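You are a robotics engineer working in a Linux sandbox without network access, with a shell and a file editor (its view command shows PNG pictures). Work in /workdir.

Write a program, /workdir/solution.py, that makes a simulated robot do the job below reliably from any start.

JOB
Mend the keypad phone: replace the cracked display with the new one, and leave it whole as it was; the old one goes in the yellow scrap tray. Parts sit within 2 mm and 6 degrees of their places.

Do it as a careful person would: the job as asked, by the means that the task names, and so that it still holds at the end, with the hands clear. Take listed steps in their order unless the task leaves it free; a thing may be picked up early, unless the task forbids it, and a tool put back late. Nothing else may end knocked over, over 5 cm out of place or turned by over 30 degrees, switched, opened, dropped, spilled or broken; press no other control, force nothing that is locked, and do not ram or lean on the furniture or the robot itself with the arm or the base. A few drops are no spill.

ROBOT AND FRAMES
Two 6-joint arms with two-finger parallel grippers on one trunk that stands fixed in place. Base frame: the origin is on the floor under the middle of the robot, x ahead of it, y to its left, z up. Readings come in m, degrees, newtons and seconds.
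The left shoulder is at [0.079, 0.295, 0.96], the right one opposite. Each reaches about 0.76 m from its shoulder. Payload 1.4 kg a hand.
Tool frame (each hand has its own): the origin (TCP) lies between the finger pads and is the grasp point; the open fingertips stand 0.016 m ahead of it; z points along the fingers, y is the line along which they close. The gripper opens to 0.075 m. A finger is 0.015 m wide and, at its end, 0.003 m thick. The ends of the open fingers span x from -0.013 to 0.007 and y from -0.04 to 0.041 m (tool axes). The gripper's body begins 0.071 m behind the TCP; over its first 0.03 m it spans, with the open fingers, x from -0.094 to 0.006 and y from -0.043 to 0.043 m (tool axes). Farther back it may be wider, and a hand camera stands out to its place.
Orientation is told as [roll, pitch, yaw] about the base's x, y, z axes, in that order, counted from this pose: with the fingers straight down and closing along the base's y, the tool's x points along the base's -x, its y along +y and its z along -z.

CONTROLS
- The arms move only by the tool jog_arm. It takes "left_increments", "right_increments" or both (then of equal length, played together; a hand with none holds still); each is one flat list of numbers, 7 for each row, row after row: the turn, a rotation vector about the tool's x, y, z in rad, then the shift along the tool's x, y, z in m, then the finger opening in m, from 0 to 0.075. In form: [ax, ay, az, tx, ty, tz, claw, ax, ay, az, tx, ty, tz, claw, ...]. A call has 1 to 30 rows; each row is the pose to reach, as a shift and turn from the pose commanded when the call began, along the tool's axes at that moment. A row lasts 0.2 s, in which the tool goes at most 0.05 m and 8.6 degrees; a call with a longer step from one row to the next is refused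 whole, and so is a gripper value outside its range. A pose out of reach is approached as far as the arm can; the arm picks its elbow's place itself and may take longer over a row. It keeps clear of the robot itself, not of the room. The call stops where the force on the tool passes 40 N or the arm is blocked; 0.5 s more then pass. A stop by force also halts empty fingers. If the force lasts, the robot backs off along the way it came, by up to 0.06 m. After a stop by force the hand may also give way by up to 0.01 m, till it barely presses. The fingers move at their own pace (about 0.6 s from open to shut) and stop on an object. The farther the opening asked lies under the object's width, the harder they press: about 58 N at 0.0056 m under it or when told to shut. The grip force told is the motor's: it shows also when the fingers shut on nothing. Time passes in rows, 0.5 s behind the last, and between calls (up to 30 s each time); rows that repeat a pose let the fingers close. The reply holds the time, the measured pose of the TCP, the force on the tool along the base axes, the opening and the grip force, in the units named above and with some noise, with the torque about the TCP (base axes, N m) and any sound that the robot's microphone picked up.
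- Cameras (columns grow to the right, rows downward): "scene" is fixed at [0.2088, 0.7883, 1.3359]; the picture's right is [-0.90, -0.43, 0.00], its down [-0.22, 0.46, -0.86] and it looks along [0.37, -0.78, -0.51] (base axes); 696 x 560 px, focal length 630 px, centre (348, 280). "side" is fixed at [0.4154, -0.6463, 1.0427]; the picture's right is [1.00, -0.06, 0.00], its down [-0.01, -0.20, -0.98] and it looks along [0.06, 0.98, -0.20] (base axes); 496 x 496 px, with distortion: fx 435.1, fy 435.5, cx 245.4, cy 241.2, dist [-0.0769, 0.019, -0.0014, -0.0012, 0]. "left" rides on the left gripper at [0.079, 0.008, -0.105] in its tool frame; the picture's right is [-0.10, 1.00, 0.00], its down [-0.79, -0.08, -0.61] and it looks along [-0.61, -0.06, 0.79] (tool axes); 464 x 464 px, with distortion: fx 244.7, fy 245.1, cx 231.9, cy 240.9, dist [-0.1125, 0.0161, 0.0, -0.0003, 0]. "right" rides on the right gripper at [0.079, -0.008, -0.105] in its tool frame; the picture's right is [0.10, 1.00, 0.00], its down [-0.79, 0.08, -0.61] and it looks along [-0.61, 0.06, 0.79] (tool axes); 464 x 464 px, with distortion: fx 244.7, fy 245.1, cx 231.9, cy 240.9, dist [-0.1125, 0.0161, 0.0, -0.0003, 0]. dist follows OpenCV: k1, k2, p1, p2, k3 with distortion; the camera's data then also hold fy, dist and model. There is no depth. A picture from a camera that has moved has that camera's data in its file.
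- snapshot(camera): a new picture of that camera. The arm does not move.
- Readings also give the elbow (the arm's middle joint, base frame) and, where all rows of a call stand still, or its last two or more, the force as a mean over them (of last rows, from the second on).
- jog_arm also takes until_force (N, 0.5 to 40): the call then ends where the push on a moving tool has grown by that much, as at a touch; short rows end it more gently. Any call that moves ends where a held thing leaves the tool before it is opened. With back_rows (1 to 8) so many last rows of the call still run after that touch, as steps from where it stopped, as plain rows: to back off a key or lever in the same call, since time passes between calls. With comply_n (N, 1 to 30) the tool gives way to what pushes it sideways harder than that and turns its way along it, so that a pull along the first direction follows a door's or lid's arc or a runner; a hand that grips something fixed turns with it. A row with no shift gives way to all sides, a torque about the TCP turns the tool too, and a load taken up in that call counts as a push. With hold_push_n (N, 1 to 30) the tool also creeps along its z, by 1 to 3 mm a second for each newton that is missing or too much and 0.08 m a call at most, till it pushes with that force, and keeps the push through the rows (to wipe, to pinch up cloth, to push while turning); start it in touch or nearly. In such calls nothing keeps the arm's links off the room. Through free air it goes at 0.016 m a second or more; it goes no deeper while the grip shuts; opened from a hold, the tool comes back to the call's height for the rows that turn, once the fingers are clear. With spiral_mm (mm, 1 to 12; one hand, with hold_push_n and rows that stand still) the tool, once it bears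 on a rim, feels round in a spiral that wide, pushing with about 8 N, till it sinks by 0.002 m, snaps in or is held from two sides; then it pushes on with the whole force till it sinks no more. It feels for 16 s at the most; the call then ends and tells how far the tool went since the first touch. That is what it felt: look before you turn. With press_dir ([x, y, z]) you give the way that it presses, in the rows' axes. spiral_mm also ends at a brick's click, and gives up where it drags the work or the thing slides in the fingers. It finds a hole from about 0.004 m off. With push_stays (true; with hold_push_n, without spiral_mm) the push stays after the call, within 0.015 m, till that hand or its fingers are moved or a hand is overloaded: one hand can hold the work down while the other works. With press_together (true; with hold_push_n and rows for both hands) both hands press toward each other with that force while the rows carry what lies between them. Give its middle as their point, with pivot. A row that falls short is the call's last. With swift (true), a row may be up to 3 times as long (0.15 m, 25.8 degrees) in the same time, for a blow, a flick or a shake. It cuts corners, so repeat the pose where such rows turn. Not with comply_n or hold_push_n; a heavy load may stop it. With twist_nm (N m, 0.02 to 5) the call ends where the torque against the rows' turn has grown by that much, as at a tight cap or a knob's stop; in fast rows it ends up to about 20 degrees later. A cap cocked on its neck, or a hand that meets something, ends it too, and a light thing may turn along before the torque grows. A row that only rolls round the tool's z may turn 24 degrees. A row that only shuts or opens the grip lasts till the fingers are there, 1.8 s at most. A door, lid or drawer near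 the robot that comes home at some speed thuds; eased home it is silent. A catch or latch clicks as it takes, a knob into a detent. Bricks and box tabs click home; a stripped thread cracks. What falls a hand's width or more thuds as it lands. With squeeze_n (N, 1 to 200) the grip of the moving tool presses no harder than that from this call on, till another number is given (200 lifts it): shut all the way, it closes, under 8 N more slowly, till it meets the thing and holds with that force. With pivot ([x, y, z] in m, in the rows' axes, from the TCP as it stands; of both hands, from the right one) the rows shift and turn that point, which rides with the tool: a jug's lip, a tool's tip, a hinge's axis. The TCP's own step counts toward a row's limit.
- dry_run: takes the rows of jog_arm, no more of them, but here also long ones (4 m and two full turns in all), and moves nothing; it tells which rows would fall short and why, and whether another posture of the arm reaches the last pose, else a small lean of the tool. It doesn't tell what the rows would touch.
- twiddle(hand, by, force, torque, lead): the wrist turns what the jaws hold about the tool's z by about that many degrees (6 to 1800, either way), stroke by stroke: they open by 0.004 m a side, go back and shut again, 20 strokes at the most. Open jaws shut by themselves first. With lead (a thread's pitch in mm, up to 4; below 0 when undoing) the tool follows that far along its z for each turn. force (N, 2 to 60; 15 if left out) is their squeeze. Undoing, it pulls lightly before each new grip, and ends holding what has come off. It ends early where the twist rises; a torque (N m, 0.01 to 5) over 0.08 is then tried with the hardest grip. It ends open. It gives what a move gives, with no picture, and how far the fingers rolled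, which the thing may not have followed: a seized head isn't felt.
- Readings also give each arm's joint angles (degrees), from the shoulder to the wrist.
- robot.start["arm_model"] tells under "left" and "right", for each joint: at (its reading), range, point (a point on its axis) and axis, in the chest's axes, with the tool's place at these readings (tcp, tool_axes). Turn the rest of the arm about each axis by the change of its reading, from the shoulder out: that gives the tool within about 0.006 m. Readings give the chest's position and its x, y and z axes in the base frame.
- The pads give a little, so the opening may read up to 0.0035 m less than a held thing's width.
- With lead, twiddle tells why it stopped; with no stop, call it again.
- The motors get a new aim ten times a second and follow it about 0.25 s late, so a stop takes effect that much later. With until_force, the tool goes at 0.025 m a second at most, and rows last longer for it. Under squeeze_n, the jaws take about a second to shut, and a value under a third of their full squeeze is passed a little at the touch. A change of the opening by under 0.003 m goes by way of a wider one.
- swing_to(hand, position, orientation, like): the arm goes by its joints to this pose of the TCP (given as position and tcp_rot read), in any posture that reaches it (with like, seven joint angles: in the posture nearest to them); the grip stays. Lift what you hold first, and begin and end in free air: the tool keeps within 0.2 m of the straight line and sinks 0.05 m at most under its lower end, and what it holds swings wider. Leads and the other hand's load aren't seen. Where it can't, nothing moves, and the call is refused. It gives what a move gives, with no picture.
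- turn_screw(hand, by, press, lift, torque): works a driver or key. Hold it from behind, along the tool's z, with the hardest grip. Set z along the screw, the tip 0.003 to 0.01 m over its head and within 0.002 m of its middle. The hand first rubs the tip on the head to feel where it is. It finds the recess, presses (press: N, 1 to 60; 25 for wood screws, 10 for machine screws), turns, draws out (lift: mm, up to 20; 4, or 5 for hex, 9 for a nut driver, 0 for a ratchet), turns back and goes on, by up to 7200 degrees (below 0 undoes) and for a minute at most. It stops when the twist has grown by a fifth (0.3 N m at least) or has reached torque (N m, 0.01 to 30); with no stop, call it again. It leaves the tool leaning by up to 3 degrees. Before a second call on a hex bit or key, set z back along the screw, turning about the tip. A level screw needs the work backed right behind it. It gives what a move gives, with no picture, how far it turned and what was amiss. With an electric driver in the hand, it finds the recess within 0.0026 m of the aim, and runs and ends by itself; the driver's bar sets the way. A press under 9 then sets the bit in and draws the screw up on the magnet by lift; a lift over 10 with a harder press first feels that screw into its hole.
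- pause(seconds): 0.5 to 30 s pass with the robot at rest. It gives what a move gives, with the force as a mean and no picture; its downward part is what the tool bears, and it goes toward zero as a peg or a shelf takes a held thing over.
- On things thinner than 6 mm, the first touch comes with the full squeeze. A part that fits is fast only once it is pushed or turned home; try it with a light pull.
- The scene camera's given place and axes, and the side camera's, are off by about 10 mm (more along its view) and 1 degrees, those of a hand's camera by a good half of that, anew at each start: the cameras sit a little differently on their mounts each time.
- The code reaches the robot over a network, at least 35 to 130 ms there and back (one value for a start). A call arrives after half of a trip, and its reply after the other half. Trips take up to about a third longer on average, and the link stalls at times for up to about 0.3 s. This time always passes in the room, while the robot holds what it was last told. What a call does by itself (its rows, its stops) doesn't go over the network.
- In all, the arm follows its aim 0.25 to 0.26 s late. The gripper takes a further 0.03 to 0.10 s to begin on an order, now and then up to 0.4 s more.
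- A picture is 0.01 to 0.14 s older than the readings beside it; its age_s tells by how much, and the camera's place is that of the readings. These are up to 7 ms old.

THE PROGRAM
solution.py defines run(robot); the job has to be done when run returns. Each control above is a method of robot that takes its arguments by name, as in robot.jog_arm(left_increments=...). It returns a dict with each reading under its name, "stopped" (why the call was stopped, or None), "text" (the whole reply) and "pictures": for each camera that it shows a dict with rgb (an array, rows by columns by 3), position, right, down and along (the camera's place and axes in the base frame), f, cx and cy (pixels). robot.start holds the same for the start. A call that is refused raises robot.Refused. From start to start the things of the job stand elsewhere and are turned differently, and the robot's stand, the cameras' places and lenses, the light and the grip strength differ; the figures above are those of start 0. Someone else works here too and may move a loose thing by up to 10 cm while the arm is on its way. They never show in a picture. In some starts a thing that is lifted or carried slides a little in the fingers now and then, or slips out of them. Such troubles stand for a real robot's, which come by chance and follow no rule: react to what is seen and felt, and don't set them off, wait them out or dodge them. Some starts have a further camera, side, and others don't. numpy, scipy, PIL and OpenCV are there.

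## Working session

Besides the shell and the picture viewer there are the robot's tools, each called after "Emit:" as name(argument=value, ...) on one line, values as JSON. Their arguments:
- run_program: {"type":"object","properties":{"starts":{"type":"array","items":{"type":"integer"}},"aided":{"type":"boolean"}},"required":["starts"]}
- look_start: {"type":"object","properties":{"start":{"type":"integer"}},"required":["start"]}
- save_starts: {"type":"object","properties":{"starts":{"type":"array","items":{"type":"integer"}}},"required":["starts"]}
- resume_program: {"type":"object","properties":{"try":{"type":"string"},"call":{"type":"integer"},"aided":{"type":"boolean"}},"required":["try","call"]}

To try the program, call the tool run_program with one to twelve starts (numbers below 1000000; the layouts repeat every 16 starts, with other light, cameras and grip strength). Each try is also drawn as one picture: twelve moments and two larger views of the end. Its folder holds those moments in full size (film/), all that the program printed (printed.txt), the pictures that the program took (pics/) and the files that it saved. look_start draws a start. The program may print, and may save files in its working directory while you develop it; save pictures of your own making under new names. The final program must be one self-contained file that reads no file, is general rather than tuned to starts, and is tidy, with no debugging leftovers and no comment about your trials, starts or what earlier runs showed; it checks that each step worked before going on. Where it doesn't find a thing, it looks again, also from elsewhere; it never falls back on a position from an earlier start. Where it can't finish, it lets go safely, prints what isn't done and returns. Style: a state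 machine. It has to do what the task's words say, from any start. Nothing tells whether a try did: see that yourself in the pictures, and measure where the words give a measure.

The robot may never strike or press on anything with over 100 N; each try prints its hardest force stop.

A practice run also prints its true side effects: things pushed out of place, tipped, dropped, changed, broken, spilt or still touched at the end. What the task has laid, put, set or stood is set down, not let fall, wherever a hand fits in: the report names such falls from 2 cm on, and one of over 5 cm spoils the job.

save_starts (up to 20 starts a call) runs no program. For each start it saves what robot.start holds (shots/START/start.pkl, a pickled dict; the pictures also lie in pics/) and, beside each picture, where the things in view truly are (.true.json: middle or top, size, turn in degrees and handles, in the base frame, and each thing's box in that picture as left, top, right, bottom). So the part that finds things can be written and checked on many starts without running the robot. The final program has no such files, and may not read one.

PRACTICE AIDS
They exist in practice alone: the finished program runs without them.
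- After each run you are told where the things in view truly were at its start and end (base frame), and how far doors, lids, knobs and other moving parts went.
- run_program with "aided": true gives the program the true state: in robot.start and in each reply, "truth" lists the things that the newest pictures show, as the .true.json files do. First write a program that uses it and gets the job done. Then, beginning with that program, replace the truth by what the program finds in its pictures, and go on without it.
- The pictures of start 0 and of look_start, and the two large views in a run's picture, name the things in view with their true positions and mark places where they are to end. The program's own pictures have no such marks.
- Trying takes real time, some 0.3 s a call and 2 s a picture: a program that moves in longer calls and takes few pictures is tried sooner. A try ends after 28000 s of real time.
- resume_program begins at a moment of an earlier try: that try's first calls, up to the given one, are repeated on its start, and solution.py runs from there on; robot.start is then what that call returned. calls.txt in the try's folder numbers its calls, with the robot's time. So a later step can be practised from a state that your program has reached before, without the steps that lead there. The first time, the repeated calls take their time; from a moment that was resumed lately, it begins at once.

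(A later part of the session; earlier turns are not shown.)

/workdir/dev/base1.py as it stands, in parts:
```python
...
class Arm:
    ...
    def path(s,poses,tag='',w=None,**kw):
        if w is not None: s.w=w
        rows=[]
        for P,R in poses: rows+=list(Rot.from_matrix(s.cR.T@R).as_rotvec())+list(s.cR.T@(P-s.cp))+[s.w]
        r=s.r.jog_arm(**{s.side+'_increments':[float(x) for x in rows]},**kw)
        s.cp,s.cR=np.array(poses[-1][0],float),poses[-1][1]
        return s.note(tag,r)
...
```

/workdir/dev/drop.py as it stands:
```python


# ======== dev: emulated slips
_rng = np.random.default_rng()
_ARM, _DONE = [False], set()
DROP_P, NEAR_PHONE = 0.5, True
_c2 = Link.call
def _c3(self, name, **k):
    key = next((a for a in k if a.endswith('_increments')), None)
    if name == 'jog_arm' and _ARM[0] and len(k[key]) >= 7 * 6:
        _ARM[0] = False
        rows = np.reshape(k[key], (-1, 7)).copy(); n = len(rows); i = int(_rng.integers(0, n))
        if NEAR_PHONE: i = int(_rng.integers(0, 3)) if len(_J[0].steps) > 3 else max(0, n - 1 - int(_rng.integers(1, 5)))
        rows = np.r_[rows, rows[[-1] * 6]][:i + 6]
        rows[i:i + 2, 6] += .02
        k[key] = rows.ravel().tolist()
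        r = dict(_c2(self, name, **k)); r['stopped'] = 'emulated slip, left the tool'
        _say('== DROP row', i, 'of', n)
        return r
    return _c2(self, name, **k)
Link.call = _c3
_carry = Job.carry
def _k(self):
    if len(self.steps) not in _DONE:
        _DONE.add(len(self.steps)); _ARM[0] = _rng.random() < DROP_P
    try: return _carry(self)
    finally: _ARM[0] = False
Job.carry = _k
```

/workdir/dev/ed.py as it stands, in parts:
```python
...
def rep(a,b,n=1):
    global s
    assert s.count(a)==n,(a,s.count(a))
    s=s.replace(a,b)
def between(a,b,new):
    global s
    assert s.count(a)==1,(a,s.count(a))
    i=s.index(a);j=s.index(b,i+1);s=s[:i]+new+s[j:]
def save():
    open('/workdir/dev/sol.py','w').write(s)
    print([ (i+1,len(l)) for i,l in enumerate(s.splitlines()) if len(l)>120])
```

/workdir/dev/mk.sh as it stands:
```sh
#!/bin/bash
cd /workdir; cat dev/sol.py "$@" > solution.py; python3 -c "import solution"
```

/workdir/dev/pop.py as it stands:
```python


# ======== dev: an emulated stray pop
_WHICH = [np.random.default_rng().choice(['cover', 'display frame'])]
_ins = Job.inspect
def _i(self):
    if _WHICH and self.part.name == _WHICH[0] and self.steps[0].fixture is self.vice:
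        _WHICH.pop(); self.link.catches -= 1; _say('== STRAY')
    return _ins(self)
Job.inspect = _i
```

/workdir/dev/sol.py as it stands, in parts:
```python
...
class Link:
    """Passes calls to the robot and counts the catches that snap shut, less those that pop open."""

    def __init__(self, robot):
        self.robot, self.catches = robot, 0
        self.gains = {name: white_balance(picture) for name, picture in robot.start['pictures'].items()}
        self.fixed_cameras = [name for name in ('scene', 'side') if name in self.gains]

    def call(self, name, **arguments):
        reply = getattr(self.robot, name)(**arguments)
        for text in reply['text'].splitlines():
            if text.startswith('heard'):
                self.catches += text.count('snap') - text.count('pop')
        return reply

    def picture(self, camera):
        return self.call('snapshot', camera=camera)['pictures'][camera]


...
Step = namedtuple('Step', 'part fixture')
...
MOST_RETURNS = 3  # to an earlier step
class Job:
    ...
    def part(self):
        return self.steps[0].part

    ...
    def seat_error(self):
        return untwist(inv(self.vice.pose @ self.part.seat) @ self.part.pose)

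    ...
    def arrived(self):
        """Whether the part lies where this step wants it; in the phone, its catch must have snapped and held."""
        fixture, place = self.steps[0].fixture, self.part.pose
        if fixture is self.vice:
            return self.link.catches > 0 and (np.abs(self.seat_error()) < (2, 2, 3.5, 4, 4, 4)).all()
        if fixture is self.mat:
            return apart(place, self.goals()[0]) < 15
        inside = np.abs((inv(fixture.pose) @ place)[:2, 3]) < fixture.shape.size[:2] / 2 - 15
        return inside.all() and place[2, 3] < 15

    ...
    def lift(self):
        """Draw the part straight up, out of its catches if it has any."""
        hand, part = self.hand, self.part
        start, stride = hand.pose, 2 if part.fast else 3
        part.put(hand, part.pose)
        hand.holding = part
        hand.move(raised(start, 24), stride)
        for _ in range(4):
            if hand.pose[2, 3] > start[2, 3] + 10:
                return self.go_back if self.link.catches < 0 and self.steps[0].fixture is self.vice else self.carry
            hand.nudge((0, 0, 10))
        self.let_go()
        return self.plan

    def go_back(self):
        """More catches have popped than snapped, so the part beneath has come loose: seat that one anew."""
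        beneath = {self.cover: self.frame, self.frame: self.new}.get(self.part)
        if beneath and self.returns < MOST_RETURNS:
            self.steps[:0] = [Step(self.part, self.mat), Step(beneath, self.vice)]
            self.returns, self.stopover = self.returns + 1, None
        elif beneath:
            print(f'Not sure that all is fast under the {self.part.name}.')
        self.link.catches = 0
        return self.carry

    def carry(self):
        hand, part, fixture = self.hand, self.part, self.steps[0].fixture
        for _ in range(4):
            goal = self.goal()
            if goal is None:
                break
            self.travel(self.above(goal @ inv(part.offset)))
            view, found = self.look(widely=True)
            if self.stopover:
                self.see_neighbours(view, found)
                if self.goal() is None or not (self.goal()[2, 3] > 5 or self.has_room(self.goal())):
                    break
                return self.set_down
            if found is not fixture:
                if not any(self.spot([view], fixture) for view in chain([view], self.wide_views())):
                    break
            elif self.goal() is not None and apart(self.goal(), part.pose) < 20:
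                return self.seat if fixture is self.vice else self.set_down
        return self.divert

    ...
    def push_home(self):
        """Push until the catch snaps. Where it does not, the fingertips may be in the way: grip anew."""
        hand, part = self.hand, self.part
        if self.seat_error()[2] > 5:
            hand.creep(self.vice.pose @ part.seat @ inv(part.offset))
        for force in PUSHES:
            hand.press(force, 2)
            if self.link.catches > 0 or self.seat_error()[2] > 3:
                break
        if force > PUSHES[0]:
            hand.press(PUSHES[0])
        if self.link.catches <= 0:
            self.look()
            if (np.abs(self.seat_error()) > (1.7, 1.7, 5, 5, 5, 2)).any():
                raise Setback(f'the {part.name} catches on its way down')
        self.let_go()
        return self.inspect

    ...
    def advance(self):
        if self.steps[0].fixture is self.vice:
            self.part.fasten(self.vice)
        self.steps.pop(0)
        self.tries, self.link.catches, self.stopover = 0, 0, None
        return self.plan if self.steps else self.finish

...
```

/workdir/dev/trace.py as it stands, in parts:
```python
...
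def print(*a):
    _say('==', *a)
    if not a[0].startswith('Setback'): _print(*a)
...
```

```bash
cd /workdir; grep -n "catches" dev/trace.py dev/drop.py dev/pop.py; python3 - <<'EOF'
import sys; sys.path.insert(0,'dev')
from ed import *
rep('''    """Passes calls to the robot and counts the catches that snap shut, less those that pop open."""

    def __init__(self, robot):
        self.robot, self.catches = robot, 0
''','''    """Passes calls to the robot and counts the catches that are heard to snap shut and to pop open."""

    def __init__(self, robot):
        self.robot, self.snaps, self.pops = robot, 0, 0
''')
rep('''                self.catches += text.count('snap') - text.count('pop')
''','''                self.snaps += text.count('snap')
                self.pops += text.count('pop')
''')
rep('''        """Whether the part lies where this step wants it; in the phone, its catch must have snapped and held."""
        fixture, place = self.steps[0].fixture, self.part.pose
        if fixture is self.vice:
            return self.link.catches > 0 and (np.abs(self.seat_error()) < (2, 2, 3.5, 4, 4, 4)).all()
''','''        """Whether the part lies where this step wants it. In the phone it must have snapped in with no catch popping."""
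        fixture, place = self.steps[0].fixture, self.part.pose
        if fixture is self.vice:
            seated = (np.abs(self.seat_error()) < (2, 2, 3.5, 4, 4, 4)).all()
            return seated and self.link.snaps > 0 and self.link.pops == 0
''')
rep('''                return self.go_back if self.link.catches < 0 and self.steps[0].fixture is self.vice else self.carry
''','''                return self.reckon
''')
between('''    def go_back(self):''','''    def carry(self):''','''    def reckon(self):
        """If more catches have popped than snapped, the part beneath has come loose and must be seated anew."""
        beneath = {self.cover: self.frame, self.frame: self.new}.get(self.part)
        if beneath and self.steps[0].fixture is self.vice and self.link.pops > self.link.snaps:
            if self.returns < MOST_RETURNS:
                self.steps[:0] = [Step(self.part, self.mat), Step(beneath, self.vice)]
                self.returns, self.stopover = self.returns + 1, None
            else:
                print(f'Not sure that all is fast under the {self.part.name}.')
        self.link.snaps = self.link.pops = 0
        return self.carry

''')
rep("if self.link.catches > 0 or self.seat_error()[2] > 3:","if self.link.snaps > self.link.pops or self.seat_error()[2] > 3:")
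rep("if self.link.catches <= 0:","if self.link.snaps <= self.link.pops:")
rep('''        self.tries, self.link.catches, self.stopover = 0, 0, None
''','''        self.tries = self.link.snaps = self.link.pops = 0
        self.stopover = None
''')
save()
EOF
grep -n "catches\|def carry" dev/sol.py; cat dev/ed.py; cat dev/sum.sh; cat dev/trace.py | head -120
```

```text
dev/pop.py:8:        _WHICH.pop(); self.link.catches -= 1; _say('== STRAY')
[(933, 121)]
497:    """Passes calls to the robot and counts the catches that are heard to snap shut and to pop open."""
1154:        """Draw the part straight up, out of its catches if it has any."""
1168:        """If more catches have popped than snapped, the part beneath has come loose and must be seated anew."""
1179:    def carry(self):
1251:                raise Setback(f'the {part.name} catches on its way down')
s=open('/workdir/dev/sol.py').read()
def rep(a,b,n=1):
    global s
    assert s.count(a)==n,(a,s.count(a))
    s=s.replace(a,b)
def between(a,b,new):
    global s
    assert s.count(a)==1,(a,s.count(a))
    i=s.index(a);j=s.index(b,i+1);s=s[:i]+new+s[j:]
def save():
    open('/workdir/dev/sol.py','w').write(s)
    print([ (i+1,len(l)) for i,l in enumerate(s.splitlines()) if len(l)>120])
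#!/bin/bash
# one line per run: g grasp, L lift, s seat, P push, <sounds>, setbacks
for r in "$@"; do echo "$(basename $r): $(grep -E '^== |!!|Traceback' $r/say.txt | grep -vE '^== (plan|approach|carry|inspect)' | sed -e 's/== grasp.*/g/' -e 's/== lift \(...\).*/L\1/' -e 's/== seat.*/s/' -e 's/== push_home.*/P/' -e 's/== set_down.*/d/' -e 's/== advance.*/|/' -e 's/== survey.*//' -e '/!!.*stopped in/d' -e 's/Setback: //' -e 's/the arm stopped.*left the tool.*/LOST/' -e '/== recover/d' -e 's/== search.*/SEARCH/' -e 's/== finish.*/END/' -e "s/.*heard: *\([^]]*\)'\] None/<\1>/" -e 's/^== \(.*\)/{\1}/' | tr '\n' ' ')"; done


# ======== dev tracing
import sys as _sys, pickle as _pickle, time as _time
np.set_printoptions(precision=1, suppress=True, linewidth=220)
_LOG, _N, _J = [], [0], []
def _say(*a):
    with open('say.txt', 'a') as f: _print(*a, file=f)
_print = print
def print(*a):
    _say('==', *a)
    if not a[0].startswith('Setback'): _print(*a)
def _wrap(name):
    f = getattr(Job, name)
    def g(self):
        _say('==', name, self.part.name if self.steps else ''); return f(self)
    setattr(Job, name, g)
for _n in 'survey plan approach grasp lift carry go_back divert set_down seat push_home inspect advance recover search finish'.split(): _wrap(_n)
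def _who():
    f, o = _sys._getframe(2), []
    while f and f.f_code.co_name != 'run':
        if not f.f_code.co_name.startswith(('_', '<')) and f.f_code.co_name not in ('send', 'follow'): o.append(f.f_code.co_name)
        f = f.f_back
    return '.'.join(o[::-1][-2:])
def _six(T): return np.r_[T[:3, 3], Rotation.from_matrix(T[:3, :3]).as_euler('xyz', degrees=True)].round(1)
_call = Link.call
def _c(self, name, **k):
    _N[0] += 1
    try: r = _call(self, name, **k)
    except Exception as e:
        _say(_N[0], 'REFUSED', name, e); raise
    self.last = r
    h = [l for l in r['text'].splitlines() if 'heard' in l or 'out of reach' in l]
    if h or r.get('stopped'): _say('   !!', _N[0], name, h, r.get('stopped'))
    if name == 'swing_to': _say(_N[0], 'swing', np.array(k['position']) * 1000, np.array(k['orientation']), '->', np.array(r[k['hand'] + '_position']) * 1000, r[k['hand'] + '_tcp_rot'], r['time_s'])
    if r.get('truth'): _LOG.append(dict(kind='truth', n=_N[0], truth=r['truth']))
    return r
Link.call = _c
_send, _follow = Hand.send, Hand.follow
def _f(self, path, fine=False):
    self._goal = path[-1]; self._q0 = self.joints
    _follow(self, path, fine)
def _s(self, aims, **k):
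    g = self.__dict__.pop('_goal', None); w = _who()
    try: _send(self, aims, **k)
    finally:
        r = self.link.last
        if self.side + '_wrist_force' in r:
            _say(_N[0], self.side[0], w, 't', r['time_s'], _six(self.pose), '' if g is None else 'err ' + str(_six(inv(levelled(g)) @ self.pose)[:3] - _six(inv(levelled(g)) @ g)[:3]), 'lag', (self.reading - self.aim)[:3, 3], 'F', r[self.side + '_wrist_force'], 'w', round(self.width, 1), 'el', round(self.angles[3]))
            if g is not None: _LOG.append(dict(kind='move', n=_N[0], who=w, side=self.side, q0=self._q0, q=self.joints, qg=self.solve(g, self.joints), qa=self.arm.inverse(self.aim, self.joints), rows=len(aims)))
Hand.send, Hand.follow = _s, _f
_locate, _fit = View.locate, View.fit
_FITS = []
def _ft(self, *a):
    r = _fit(self, *a); _FITS.append(r); return r
def _l(self, shape, guess, slack, reach=0, turn=0, heights=FLAT, mask=None, allow=None, **k):
    k.update(mask=mask, allow=allow)
    _FITS.clear(); t = _time.time(); r = _locate(self, shape, guess, slack, reach, turn, heights, **k)
    b = next((s for s in _FITS if s.pose is r), None) or max(_FITS, key=lambda s: 3 * s.matched - s.shown)
    name = next((n for n, v in globals().items() if v is shape), 'fingers')
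    _say('     ', _N[0], name, 'reach', reach, 'OK' if r is not None else 'FAIL', f'{b.matched}/{b.shown}' + ('' if b.even else ' uneven') + f' x{len(_FITS)}', 'd', _six(inv(guess) @ b.pose), round(_time.time() - t, 1))
    _LOG.append(dict(kind='fit', n=_N[0], name=name, cam=self.pose.copy(), guess=guess, pose=b.pose, ok=r is not None, slack=slack, mask=np.packbits((self.mask if k.get('mask') is None else k['mask']) > 0), matched=b.matched, shown=b.shown))
    return r
View.locate, View.fit = _l, _ft
_se = Job.seat_error
def _e(self):
    r = _se(self); _say('      seat error', r); return r
Job.seat_error = _e
_sp = Job.see_part
def _p(self, *a, **k):
    r = _sp(self, *a, **k)
    if self.grip is not None and r: _say('      hand in part', _six(inv(self.part.pose) @ self.hand.pose), 'grip', _six(self.grip), 'rise', round(self.hand.rise, 1), 'lean', _six(rigid(self.hand.lean, 0))[3:])
    return r
Job.see_part = _p
_sh = Job.see_held
def _h(self, view, part):
    _sh(self, view, part); _say('      held', _six(inv(part.offset)))
Job.see_held = _h
_sl = Job.see_lost
def _lo(self, *a):
    r = _sl(self, *a); p = self.part
    if r: _say('== FOUND', 'BACK' if p.shape is DISPLAY_BACK else '', p.base.name[:6], _six(p.offset).round().astype(int).tolist())
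    return r
Job.see_lost = _lo
_ap = Job.approach
def _a(self):
    p = self.part; _say('      hold', p.holds.index(p.hold), [round(self.drawback(h), 1) for h in p.holds], self.hand.side, _six(self.grip), 'stop', self.stopover and (self.stopover[0].name, _six(self.stopover[1])))
    if p.hold is not p.holds[0]: _say('== ALT')
    return _ap(self)
Job.approach = _a
def run(robot):
    try:
        _J.append(Job(robot)); _J[0].run()
    except Exception:
        import traceback; _say(traceback.format_exc()); raise
    finally:
        _pickle.dump(_LOG, open('log.pkl', 'wb'))
```

```bash
cd /workdir; python3 - <<'EOF'
import sys; sys.path.insert(0,'dev')
from ed import *
rep('"""Whether the part lies where this step wants it. In the phone it must have snapped in with no catch popping."""','"""Whether the part lies where this step wants it. In the phone, a catch must have snapped and none popped."""')
rep('''            else:
                print(f'Not sure that all is fast under''','''            else:
                print(f'Not sure that all is fast under''')
save()
EOF
sed -i 's/ go_back / reckon /' dev/trace.py; sed -i 's/self.link.catches -= 1/self.link.pops += 1/' dev/pop.py; sed -i 's/(plan|approach|carry|inspect)/(plan|approach|carry|inspect|reckon)/' dev/sum.sh; dev/mk.sh dev/trace.py; tail -3 solution.py; python3 -m pyflakes dev/sol.py 2>&1 | head
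```

```text
[]
        import traceback; _say(traceback.format_exc()); raise
    finally:
        _pickle.dump(_LOG, open('log.pkl', 'wb'))
python3.13: No module named pyflakes
```

Emit:
run_program(starts=[153,166,167,168,169,170,171,172,173,174,175,176])

```text
start 153: the program ran to its end; ended at 751 s after 467 calls; force stops 0; side effects: none; picture: runs/045_start153/film.png
truly, at the start (base frame, m): rubber keypad middle [0.468, 0.15, 0.78], turned -90.0 degrees; new display middle [0.36, 0.006, 0.756], turned -118.0 degrees; red front cover middle [0.49, 0.15, 0.777], turned -90.0 degrees; cracked display middle [0.516, 0.15, 0.777], turned -90.0 degrees; yellow scrap tray top [0.574, -0.079, 0.744], turned -105.0 degrees; green spares mat middle [0.36, 0.006, 0.747], turned -118.0 degrees; green ribbed mat middle [0.429, 0.339, 0.749], turned -75.0 degrees; yellow scrap tray middle [0.574, -0.079, 0.754], turned -105.0 degrees
truly, at the end (base frame, m): rubber keypad middle [0.468, 0.15, 0.78], turned -90.0 degrees; new display middle [0.516, 0.15, 0.777], turned -90.0 degrees; steel display frame middle [0.49, 0.15, 0.777], turned -90.0 degrees; red front cover middle [0.49, 0.15, 0.777], turned -90.0 degrees; cracked display middle [0.563, -0.077, 0.746], turned -125.0 degrees; yellow scrap tray top [0.571, -0.083, 0.744], turned -104.0 degrees; green ribbed mat middle [0.429, 0.339, 0.749], turned -75.0 degrees; green spares mat middle [0.36, 0.006, 0.747], turned -118.0 degrees; yellow scrap tray middle [0.571, -0.083, 0.754], turned -104.0 degrees

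start 166: the program ran to its end; ended at 236 s after 157 calls; force stops 0; side effects: none; picture: runs/045_start166/film.png
truly, at the start (base frame, m): rubber keypad middle [0.418, 0.2, 0.78], turned -90.0 degrees; new display middle [0.379, 0.06, 0.756], turned -56.0 degrees; steel display frame middle [0.44, 0.2, 0.777], turned -90.0 degrees; red front cover middle [0.44, 0.2, 0.777], turned -90.0 degrees; cracked display middle [0.466, 0.2, 0.777], turned -90.0 degrees; yellow scrap tray top [0.522, 0.074, 0.744], turned -92.0 degrees; green ribbed mat middle [0.408, 0.418, 0.749], turned -67.0 degrees; green spares mat middle [0.379, 0.06, 0.747], turned -56.0 degrees; yellow scrap tray middle [0.522, 0.074, 0.754], turned -92.0 degrees
truly, at the end (base frame, m): rubber keypad middle [0.418, 0.2, 0.78], turned -90.0 degrees; new display middle [0.466, 0.2, 0.777], turned -90.0 degrees; steel display frame middle [0.44, 0.2, 0.777], turned -90.0 degrees; red front cover middle [0.44, 0.2, 0.777], turned -90.0 degrees; cracked display middle [0.512, 0.08, 0.746], turned -116.0 degrees; yellow scrap tray top [0.522, 0.074, 0.744], turned -92.0 degrees; green ribbed mat middle [0.408, 0.418, 0.749], turned -67.0 degrees; green spares mat middle [0.379, 0.06, 0.747], turned -56.0 degrees; yellow scrap tray middle [0.522, 0.074, 0.754], turned -92.0 degrees

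start 167: the program ran to its end; ended at 241 s after 159 calls; force stops 0; side effects: none; picture: runs/045_start167/film.png
truly, at the start (base frame, m): rubber keypad middle [0.418, 0.15, 0.78], turned -90.0 degrees; new display middle [0.377, -0.047, 0.756], turned -90.0 degrees; steel display frame middle [0.44, 0.15, 0.777], turned -90.0 degrees; red front cover middle [0.44, 0.15, 0.777], turned -90.0 degrees; cracked display middle [0.466, 0.15, 0.777], turned -90.0 degrees; yellow scrap tray top [0.521, -0.024, 0.744], turned -80.0 degrees; green spares mat middle [0.377, -0.047, 0.747], turned -90.0 degrees; green ribbed mat middle [0.375, 0.364, 0.749], turned -77.0 degrees; yellow scrap tray middle [0.521, -0.024, 0.754], turned -80.0 degrees
truly, at the end (base frame, m): rubber keypad middle [0.418, 0.15, 0.78], turned -90.0 degrees; new display middle [0.466, 0.15, 0.777], turned -90.0 degrees; steel display frame middle [0.44, 0.15, 0.777], turned -90.0 degrees; red front cover middle [0.44, 0.15, 0.777], turned -90.0 degrees; cracked display middle [0.511, -0.018, 0.746], turned -124.0 degrees; yellow scrap tray top [0.52, -0.023, 0.744], turned -80.0 degrees; green ribbed mat middle [0.375, 0.364, 0.749], turned -77.0 degrees; green spares mat middle [0.377, -0.047, 0.747], turned -90.0 degrees; yellow scrap tray middle [0.52, -0.023, 0.754], turned -80.0 degrees

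start 168: the program ran to its end; ended at 259 s after 163 calls; force stops 0; side effects: none; picture: runs/045_start168/film.png
truly, at the start (base frame, m): rubber keypad middle [0.368, 0.2, 0.78], turned -90.0 degrees; new display middle [0.319, 0.059, 0.756], turned -64.0 degrees; steel display frame middle [0.39, 0.2, 0.777], turned -90.0 degrees; red front cover middle [0.39, 0.2, 0.777], turned -90.0 degrees; cracked display middle [0.416, 0.2, 0.777], turned -90.0 degrees; yellow scrap tray top [0.497, -0.021, 0.744], turned -97.0 degrees; green spares mat middle [0.319, 0.059, 0.747], turned -64.0 degrees; yellow scrap tray middle [0.497, -0.021, 0.754], turned -97.0 degrees; green ribbed mat middle [0.453, 0.461, 0.749], turned -104.0 degrees; keypad phone leaflet middle [0.695, 0.285, 0.873], turned -92.0 degrees
truly, at the end (base frame, m): rubber keypad middle [0.368, 0.2, 0.78], turned -90.0 degrees; new display middle [0.416, 0.2, 0.777], turned -90.0 degrees; steel display frame middle [0.39, 0.2, 0.777], turned -90.0 degrees; red front cover middle [0.39, 0.2, 0.777], turned -90.0 degrees; cracked display middle [0.49, -0.016, 0.746], turned -128.0 degrees; yellow scrap tray top [0.497, -0.02, 0.744], turned -97.0 degrees; green ribbed mat middle [0.453, 0.461, 0.749], turned -104.0 degrees; green spares mat middle [0.319, 0.059, 0.747], turned -64.0 degrees; yellow scrap tray middle [0.497, -0.02, 0.754], turned -97.0 degrees; keypad phone leaflet middle [0.695, 0.285, 0.873], turned -92.0 degrees

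start 169: the program ran to its end; ended at 224 s after 131 calls; force stops 0; side effects: none; picture: runs/045_start169/film.png
truly, at the start (base frame, m): rubber keypad middle [0.468, 0.15, 0.78], turned -90.0 degrees; new display middle [0.36, 0.006, 0.756], turned -118.0 degrees; red front cover middle [0.49, 0.15, 0.777], turned -90.0 degrees; cracked display middle [0.516, 0.15, 0.777], turned -90.0 degrees; yellow scrap tray top [0.574, -0.079, 0.744], turned -105.0 degrees; green spares mat middle [0.36, 0.006, 0.747], turned -118.0 degrees; green ribbed mat middle [0.429, 0.339, 0.749], turned -75.0 degrees; yellow scrap tray middle [0.574, -0.079, 0.754], turned -105.0 degrees
truly, at the end (base frame, m): rubber keypad middle [0.404, 0.337, 0.759], turned -75.0 degrees; new display middle [0.36, 0.006, 0.756], turned -118.0 degrees; steel display frame middle [0.425, 0.343, 0.756], turned -75.0 degrees; red front cover middle [0.408, 0.416, 0.755], turned -75.0 degrees; cracked display middle [0.564, -0.073, 0.746], turned -124.0 degrees; yellow scrap tray top [0.571, -0.082, 0.744], turned -104.0 degrees; green ribbed mat middle [0.429, 0.339, 0.749], turned -75.0 degrees; green spares mat middle [0.36, 0.006, 0.747], turned -118.0 degrees; yellow scrap tray middle [0.571, -0.082, 0.754], turned -104.0 degrees
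Not done: the cracked display is not put in its place on the scrap tray.
Not done: the new display is not put in its place on the phone.
Not done: the display frame is not put in its place on the phone.
Not done: the cover is not put in its place on the phone.

start 170: the program ran to its end; ended at 278 s after 184 calls; force stops 0; side effects: none; picture: runs/045_start170/film.png
truly, at the start (base frame, m): rubber keypad middle [0.468, 0.15, 0.78], turned -90.0 degrees; new display middle [0.366, -0.017, 0.756], turned -95.0 degrees; steel display frame middle [0.49, 0.15, 0.777], turned -90.0 degrees; red front cover middle [0.49, 0.15, 0.777], turned -90.0 degrees; cracked display middle [0.516, 0.15, 0.777], turned -90.0 degrees; yellow scrap tray top [0.548, -0.028, 0.744], turned -89.0 degrees; green spares mat middle [0.366, -0.017, 0.747], turned -95.0 degrees; green ribbed mat middle [0.467, 0.365, 0.749], turned -114.0 degrees; yellow scrap tray middle [0.548, -0.028, 0.754], turned -89.0 degrees
truly, at the end (base frame, m): rubber keypad middle [0.468, 0.15, 0.78], turned -90.0 degrees; new display middle [0.516, 0.15, 0.777], turned -91.0 degrees; steel display frame middle [0.49, 0.15, 0.777], turned -90.0 degrees; red front cover middle [0.49, 0.15, 0.777], turned -90.0 degrees; cracked display middle [0.541, -0.026, 0.746], turned -127.0 degrees; yellow scrap tray top [0.547, -0.027, 0.744], turned -89.0 degrees; green ribbed mat middle [0.467, 0.365, 0.749], turned -114.0 degrees; green spares mat middle [0.366, -0.017, 0.747], turned -95.0 degrees

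start 171: the program ran to its end; ended at 258 s after 176 calls; force stops 0; side effects: none; picture: runs/045_start171/film.png
truly, at the start (base frame, m): rubber keypad middle [0.468, 0.15, 0.78], turned -90.0 degrees; new display middle [0.404, -0.021, 0.756], turned -83.0 degrees; steel display frame middle [0.49, 0.15, 0.777], turned -90.0 degrees; red front cover middle [0.49, 0.15, 0.777], turned -90.0 degrees; cracked display middle [0.516, 0.15, 0.777], turned -90.0 degrees; yellow scrap tray top [0.551, -0.005, 0.744], turned -77.0 degrees; green spares mat middle [0.404, -0.021, 0.747], turned -83.0 degrees; green ribbed mat middle [0.475, 0.381, 0.749], turned -115.0 degrees; yellow scrap tray middle [0.551, -0.005, 0.754], turned -77.0 degrees; keypad phone leaflet middle [0.767, 0.099, 0.873], turned -79.0 degrees
truly, at the end (base frame, m): rubber keypad middle [0.468, 0.15, 0.78], turned -90.0 degrees; new display middle [0.516, 0.15, 0.777], turned -90.0 degrees; steel display frame middle [0.49, 0.15, 0.777], turned -90.0 degrees; red front cover middle [0.49, 0.15, 0.777], turned -90.0 degrees; cracked display middle [0.543, -0.001, 0.746], turned -122.0 degrees; yellow scrap tray top [0.551, -0.005, 0.744], turned -77.0 degrees; green ribbed mat middle [0.475, 0.381, 0.749], turned -115.0 degrees; green spares mat middle [0.404, -0.021, 0.747], turned -83.0 degrees

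start 172: the program ran to its end; ended at 237 s after 161 calls; force stops 0; side effects: none; picture: runs/045_start172/film.png
truly, at the start (base frame, m): rubber keypad middle [0.418, 0.15, 0.78], turned -90.0 degrees; new display middle [0.302, 0.053, 0.756], turned -106.0 degrees; red front cover middle [0.44, 0.15, 0.777], turned -90.0 degrees; cracked display middle [0.466, 0.15, 0.777], turned -90.0 degrees; yellow scrap tray top [0.497, -0.031, 0.744], turned 106.0 degrees; green spares mat middle [0.302, 0.053, 0.747], turned -106.0 degrees; green ribbed mat middle [0.357, 0.392, 0.749], turned -96.0 degrees; yellow scrap tray middle [0.497, -0.031, 0.754], turned 106.0 degrees; keypad phone leaflet middle [0.722, 0.071, 0.873], turned -81.0 degrees
truly, at the end (base frame, m): rubber keypad middle [0.418, 0.15, 0.78], turned -90.0 degrees; new display middle [0.466, 0.15, 0.777], turned -90.0 degrees; steel display frame middle [0.44, 0.15, 0.777], turned -90.0 degrees; red front cover middle [0.44, 0.15, 0.777], turned -90.0 degrees; cracked display middle [0.49, -0.026, 0.746], turned -131.0 degrees; yellow scrap tray top [0.496, -0.03, 0.744], turned 106.0 degrees; green ribbed mat middle [0.357, 0.392, 0.749], turned -96.0 degrees; green spares mat middle [0.302, 0.053, 0.747], turned -106.0 degrees; yellow scrap tray middle [0.496, -0.03, 0.754], turned 106.0 degrees

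start 173: the program ran to its end; ended at 280 s after 181 calls; force stops 0; side effects: none; picture: runs/045_start173/film.png
truly, at the start (base frame, m): rubber keypad middle [0.418, 0.0, 0.78], turned -90.0 degrees; new display middle [0.363, -0.222, 0.756], turned -81.0 degrees; steel display frame middle [0.44, 0.0, 0.777], turned -90.0 degrees; red front cover middle [0.44, 0.0, 0.777], turned -90.0 degrees; cracked display middle [0.466, 0.0, 0.777], turned -90.0 degrees; yellow scrap tray top [0.55, -0.152, 0.744], turned -112.0 degrees; green spares mat middle [0.363, -0.222, 0.747], turned -81.0 degrees; yellow scrap tray middle [0.55, -0.152, 0.754], turned -112.0 degrees; green ribbed mat middle [0.451, 0.238, 0.749], turned -79.0 degrees
truly, at the end (base frame, m): rubber keypad middle [0.418, 0.0, 0.78], turned -90.0 degrees; new display middle [0.466, 0.0, 0.777], turned -90.0 degrees; steel display frame middle [0.44, 0.0, 0.777], turned -90.0 degrees; red front cover middle [0.44, 0.0, 0.777], turned -90.0 degrees; cracked display middle [0.541, -0.154, 0.746], turned -75.0 degrees; yellow scrap tray top [0.55, -0.152, 0.744], turned -112.0 degrees; green spares mat middle [0.363, -0.222, 0.747], turned -81.0 degrees; green ribbed mat middle [0.451, 0.238, 0.749], turned -79.0 degrees; yellow scrap tray middle [0.55, -0.152, 0.754], turned -112.0 degrees

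start 174: the program ran to its end; ended at 376 s after 249 calls; force stops 0; side effects: none; picture: runs/045_start174/film.png
truly, at the start (base frame, m): rubber keypad middle [0.468, 0.2, 0.78], turned -90.0 degrees; new display middle [0.394, 0.028, 0.756], turned -61.0 degrees; steel display frame middle [0.49, 0.2, 0.777], turned -90.0 degrees; red front cover middle [0.49, 0.2, 0.777], turned -90.0 degrees; cracked display middle [0.516, 0.2, 0.777], turned -90.0 degrees; yellow scrap tray top [0.536, 0.032, 0.744], turned -79.0 degrees; green spares mat middle [0.394, 0.028, 0.747], turned -61.0 degrees; green ribbed mat middle [0.468, 0.439, 0.749], turned -70.0 degrees; yellow scrap tray middle [0.536, 0.032, 0.754], turned -79.0 degrees
truly, at the end (base frame, m): rubber keypad middle [0.467, 0.201, 0.784], turned -89.0 degrees; new display middle [0.516, 0.2, 0.777], turned -90.0 degrees; steel display frame middle [0.49, 0.205, 0.781], turned -85.0 degrees; red front cover middle [0.441, 0.512, 0.755], turned -70.0 degrees; cracked display middle [0.527, 0.036, 0.746], turned -118.0 degrees; yellow scrap tray top [0.536, 0.032, 0.744], turned -79.0 degrees; green ribbed mat middle [0.468, 0.439, 0.749], turned -70.0 degrees; green spares mat middle [0.394, 0.028, 0.747], turned -61.0 degrees
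Not done: the display frame is not put in its place on the phone.
Not done: the cover is not put in its place on the phone.

start 175: the program ran to its end; ended at 291 s after 198 calls; force stops 0; side effects: none; picture: runs/045_start175/film.png
truly, at the start (base frame, m): rubber keypad middle [0.368, 0.1, 0.78], turned -90.0 degrees; new display middle [0.27, -0.03, 0.756], turned -61.0 degrees; steel display frame middle [0.39, 0.1, 0.777], turned -90.0 degrees; red front cover middle [0.39, 0.1, 0.777], turned -90.0 degrees; cracked display middle [0.416, 0.1, 0.777], turned -90.0 degrees; yellow scrap tray top [0.447, -0.047, 0.744], turned -107.0 degrees; green spares mat middle [0.27, -0.03, 0.747], turned -61.0 degrees; green ribbed mat middle [0.412, 0.331, 0.749], turned -88.0 degrees; yellow scrap tray middle [0.447, -0.047, 0.754], turned -107.0 degrees; keypad phone leaflet middle [0.649, 0.016, 0.873], turned -85.0 degrees
truly, at the end (base frame, m): rubber keypad middle [0.368, 0.1, 0.78], turned -90.0 degrees; new display middle [0.416, 0.1, 0.777], turned -90.0 degrees; steel display frame middle [0.39, 0.1, 0.777], turned -90.0 degrees; red front cover middle [0.39, 0.1, 0.777], turned -90.0 degrees; cracked display middle [0.44, -0.038, 0.746], turned -132.0 degrees; yellow scrap tray top [0.447, -0.047, 0.744], turned -107.0 degrees; green ribbed mat middle [0.412, 0.331, 0.749], turned -88.0 degrees; green spares mat middle [0.27, -0.03, 0.747], turned -61.0 degrees; yellow scrap tray middle [0.447, -0.047, 0.754], turned -107.0 degrees

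start 176: the program ran to its end; ended at 344 s after 197 calls; force stops 0; side effects: none; picture: runs/045_start176/film.png
truly, at the start (base frame, m): rubber keypad middle [0.518, 0.2, 0.78], turned -90.0 degrees; new display middle [0.448, -0.021, 0.756], turned -63.0 degrees; steel display frame middle [0.54, 0.2, 0.777], turned -90.0 degrees; red front cover middle [0.54, 0.2, 0.777], turned -90.0 degrees; cracked display middle [0.566, 0.2, 0.777], turned -90.0 degrees; yellow scrap tray top [0.586, -0.029, 0.744], turned -81.0 degrees; green spares mat middle [0.448, -0.021, 0.747], turned -63.0 degrees; green ribbed mat middle [0.548, 0.462, 0.749], turned -89.0 degrees; yellow scrap tray middle [0.586, -0.029, 0.754], turned -81.0 degrees
truly, at the end (base frame, m): rubber keypad middle [0.518, 0.2, 0.78], turned -90.0 degrees; new display middle [0.566, 0.2, 0.777], turned -90.0 degrees; steel display frame middle [0.54, 0.2, 0.777], turned -90.0 degrees; red front cover middle [0.54, 0.2, 0.777], turned -90.0 degrees; cracked display middle [0.575, -0.036, 0.746], turned -61.0 degrees; yellow scrap tray top [0.586, -0.029, 0.744], turned -81.0 degrees; green ribbed mat middle [0.548, 0.462, 0.749], turned -89.0 degrees; green spares mat middle [0.448, -0.021, 0.747], turned -63.0 degrees
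```

```bash
cd /workdir; dev/sum.sh runs/045*; for r in 169 174; do echo "#### $r"; tail -42 runs/045_start$r/say.txt | grep -v "swing" | sed -e 's/  */ /g' -e 's/\[ /[/g' -e 's/ lag \[[^]]*\]//' | cut -c1-140; done
```

```text
045_start153:  g Lcov <pop> d | g g g Ldis <pop> d | g <pop> g g Lcra d g Lcra d | g Lnew s P <snap> | g Ldis s P <snap> | g Lcov s P <pop> <snap> g Lcov s P <pop> <snap> g Lcov s P g Lcov s P <pop> g Lcov d | g g <snap> Ldis <pop> s P <snap> | g Lcov s P <pop> <snap> g Lcov s P <snap> | END 
045_start166:  g Lcov <pop> d | g Ldis <pop> d | g <pop> Lcra d | g Lnew s P <snap> | g Ldis s P <snap> | g Lcov s P <snap> | END 
045_start167:  g Lcov <pop> d | g Ldis <pop> d | g Lcra <pop> d | g Lnew s <snap> P | g Ldis s P <snap> | g Lcov s P <snap> | END 
045_start168:  g Lcov <pop> d | g Ldis <pop> d | g Lcra <pop> d | g Lnew s P <snap> | g Ldis s P <snap> | g Lcov s P <snap> | END 
045_start169:  g Lcov <pop> d | g g Ldis <pop> d | g Lcra <pop> d g Lcra d g SEARCH {a pose is out of reach.} SEARCH {a pose is out of reach.} SEARCH {a pose is out of reach.} SEARCH {a pose is out of reach.} SEARCH {a pose is out of reach.} SEARCH {a pose is out of reach.} SEARCH {a pose is out of reach.} SEARCH {a pose is out of reach.} SEARCH {a pose is out of reach.} SEARCH {a pose is out of reach.} SEARCH {a pose is out of reach.} END {Not done: the cracked display is not put in its place on the scrap tray.} {Not done: the new display is not put in its place on the phone.} {Not done: the display frame is not put in its place on the phone.} {Not done: the cover is not put in its place on the phone.} 
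045_start170:  g Lcov <pop> d | g g Ldis <pop> d | g <pop> Lcra d | g Lnew s P <snap> | g Ldis s P <snap> | g Lcov s P <snap> | END 
045_start171:  g Lcov <pop> d | g g Ldis <pop> d | g <pop> Lcra d | g Lnew s P <snap>    !! 119 jog_arm ["left hand out of reach, approached as far as the arm can: row 1 (row 1: the arm can't take that pose from this posture; short by 0.0 m and 3.0 degrees)"] None | g Ldis s P <snap> | g Lcov s P <snap> | END 
045_start172:  g Lcov <pop> d | g Ldis <pop> d | g Lcra <pop> d | g Lnew s P <snap> | g Ldis s P <snap> | g Lcov s P <snap> | END 
045_start173:  g Lcov <pop> d | g Ldis <pop> d | g <pop> Lcra d | g g Lnew s P <snap> | g Ldis s P <snap> | g Lcov s P <snap> | END 
045_start174:  g Lcov <pop> d | g Ldis <pop> d | g Lcra <pop> d | g Lnew s P <snap> | g Ldis {LOST} SEARCH {FOUND  ribbed [-7, -88, 14, 12, -12, -18]} g Ldis s P {the display frame catches on its way down.} s P {the display frame catches on its way down.} s P {the display frame catches on its way down.} s P {the display frame catches on its way down.} s P {the display frame catches on its way down.} s P {the display frame catches on its way down.} s P {the display frame catches on its way down.} s P {the display frame catches on its way down.} s P {the display frame catches on its way down.} s P {the display frame catches on its way down.} s P {the display frame catches on its way down.} END {Not done: the display frame is not put in its place on the phone.} {Not done: the cover is not put in its place on the phone.} 
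045_start175:  g Lcov <pop> d | g Ldis <pop> d | g <pop> Lcra d | g g Lnew s P <snap> <pop> g Lnew s P <snap> | g Ldis s P <snap> | g Lcov s P <snap> | END 
045_start176:  g Lcov <pop> d | g Ldis <pop> d | g <pop> Lcra d g Lcra d | g Lnew s P <snap> | g Ldis s P <snap> | g Lcov s P <snap> | END 
#### 169
127 r grasp.creep t 214.2 [565.5 -72.2 42.6 1.1 23.8 146.3] err [-0.6 -0.1 1.4] F [-3.2, -3.1, 0.2] w 41.8 el 58
 128 TRAY reach 8 OK 99/99 x1 d [-1.6 1.5 -1.2 -0.1 0.1 0.2] 0.0
 128 OLD_DISPLAY reach 12 FAIL 83/118 uneven x2 d [-0.7 0.9 -0.8 -2. -0.7 1.2] 0.2
== search cracked display
== Setback: a pose is out of reach.
== recover cracked display
== search cracked display
== Setback: a pose is out of reach.
== recover cracked display
== search cracked display
== Setback: a pose is out of reach.
== recover cracked display
== search cracked display
== Setback: a pose is out of reach.
== recover cracked display
== search cracked display
== Setback: a pose is out of reach.
== recover cracked display
== search cracked display
== Setback: a pose is out of reach.
== recover cracked display
== search cracked display
== Setback: a pose is out of reach.
== recover cracked display
== search cracked display
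== Setback: a pose is out of reach.
== recover cracked display
== search cracked display
== Setback: a pose is out of reach.
== recover cracked display
== search cracked display
== Setback: a pose is out of reach.
== recover cracked display
== search cracked display
== Setback: a pose is out of reach.
== finish cracked display
129 r withdraw.move t 216.6 [563.3 -75.9 56.8 2. 23.4 146.6] err [-0.9 4. -6.2] F [0.1, 0.3, -1.6] w 41.8 el 56
131 r withdraw.travel t 224.2 [271.5 -318.5 200.8 -0.2 -0.2 -0.1] err [1.5 1.5 0.8] F [2.1, -0.1, 1.2] w 41.8 el 113
== Not done: the cracked display is not put in its place on the scrap tray.
== Not done: the new display is not put in its place on the phone.
== Not done: the display frame is not put in its place on the phone.
== Not done: the cover is not put in its place on the phone.
#### 174
231 l push_home.press t 351.3 [508.3 204.6 43.3 9.1 -4.8 2.6] F [-1.3, 0.1, 5.8] w 39.1 el 56
 seat error [-0.5 -2.6 6.1 -1. 0.3 -0.5]
 232 FRAME reach 15 OK 124/158 x10 d [0.2 -0.1 -0.3 -0.6 -0.2 -0.2] 0.6
 held [19.1 5.9 2.6 10.7 -5.1 5. ]
 232 VICE reach 8 OK 111/112 x1 d [-0.3 -1.8 -0.7 -0.2 0.1 -0.2] 0.0
 seat error [0. -1.2 6.3 -1.5 -0.1 -0.5]
== Setback: the display frame catches on its way down.
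== recover display frame
233 l still_holds.grip t 353.0 [508.4 204.6 44.1 9.3 -5. 2.6] F [-1.8, 0.9, 5.8] w 39.1 el 56
== carry display frame
234 l travel.move t 354.1 [503.1 205.8 56.4 9.7 -3.8 2.5] err [-5.3 1.4 -6.6] F [-2.2, 0.8, -1.8] w 39.1 el 55
235 l carry.travel t 354.8 [507.1 206. 61.7 10.9 -4.9 3.2] err [-1.2 0.4 -1.3] F [-2.7, 0.8, -0.7] w 39.1 el 53
 236 FRAME reach 15 OK 118/158 x10 d [-0. -0. 0.1 -0.3 0.1 0. ] 0.5
 held [19.1 6. 2.6 11. -5.2 5. ]
 236 VICE reach 35 OK 114/125 x1 d [-0.7 -0.3 1.1 0. 0.1 -0.1] 0.0
== seat display frame
237 l seat.creep t 358.6 [507.5 206.8 44.5 11. -5.1 3.1] err [-0.2 1.5 0.9] F [-6.4, 1.6, 1.7] w 39.1 el 55
 238 FRAME reach 15 OK 124/158 x9 d [-0. 0.5 0.1 1. -0. 0.9] 0.6
 held [19.2 5.2 2.4 10. -5.1 4.1]
 238 VICE reach 8 OK 116/118 x1 d [0.2 1.2 -0.7 -0.1 0. 0.1] 0.0
 seat error [-0.8 0.4 7.5 1.1 0.2 1. ]
== push_home display frame
 seat error [-0.8 0.4 7.5 1.1 0.2 1. ]
239 l push_home.creep t 361.3 [508.1 206.9 44.4 10.3 -5.3 2.1] err [-0. 1. 7.] F [1.8, 0.2, 4.1] w 39.1 el 56
240 l push_home.press t 364.3 [507.8 206.4 44. 10.2 -5.1 2.2] F [-2.0, -0.2, 6.2] w 39.1 el 56
 seat error [-0.3 0.5 6.6 0.2 0. 0.1]
 241 FRAME reach 15 OK 125/158 x10 d [-0.2 0.3 0.3 1. 0.2 0.5] 0.5
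 held [19.4 4.8 2.1 9. -5.2 3.7]
 241 VICE reach 8 OK 124/125 x1 d [0.6 -0.5 -0.3 -0. -0. 0.1] 0.0
 seat error [-0.7 1. 7.2 1.2 0.2 0.5]
== Setback: the display frame catches on its way down.
== finish display frame
242 l touch_down.press t 365.8 [507.8 206.5 44.4 10.4 -4.9 2.2] F [-5.5, 2.0, 3.1] w 39.1 el 55
243 l relax.press t 367.3 [507.8 206.7 45.5 10.4 -5.1 2.1] F [-3.5, 1.8, -0.3] w 39.1 el 56
244 l back_off.grip t 368.3 [507.7 207.8 46.4 10.8 -5.1 2. ] F [-0.5, -0.2, 0.2] w 52.8 el 56
246 l back_off.grip t 370.2 [507.8 207.9 46.5 10.9 -5.2 2. ] F [-0.7, 0.0, -0.4] w 67.3 el 56
247 l back_off.move t 371.9 [507.7 206.8 65.4 10.3 -4.7 2.1] err [-0.1 0.2 -2. ] F [5.9, -1.1, -1.3] w 67.3 el 53
248 l withdraw.move t 372.6 [507.4 207. 65.3 10.4 -4.6 2.1] err [-0.3 0.1 -0.1] F [-2.3, 0.0, -0.2] w 67.3 el 53
249 l withdraw.travel t 376.3 [270.7 370. 200.5 0.1 -0.2 -0.2] err [0.7 0. 0.5] F [-0.3, -0.9, 0.9] w 67.3 el 111
== Not done: the display frame is not put in its place on the phone.
== Not done: the cover is not put in its place on the phone.
```

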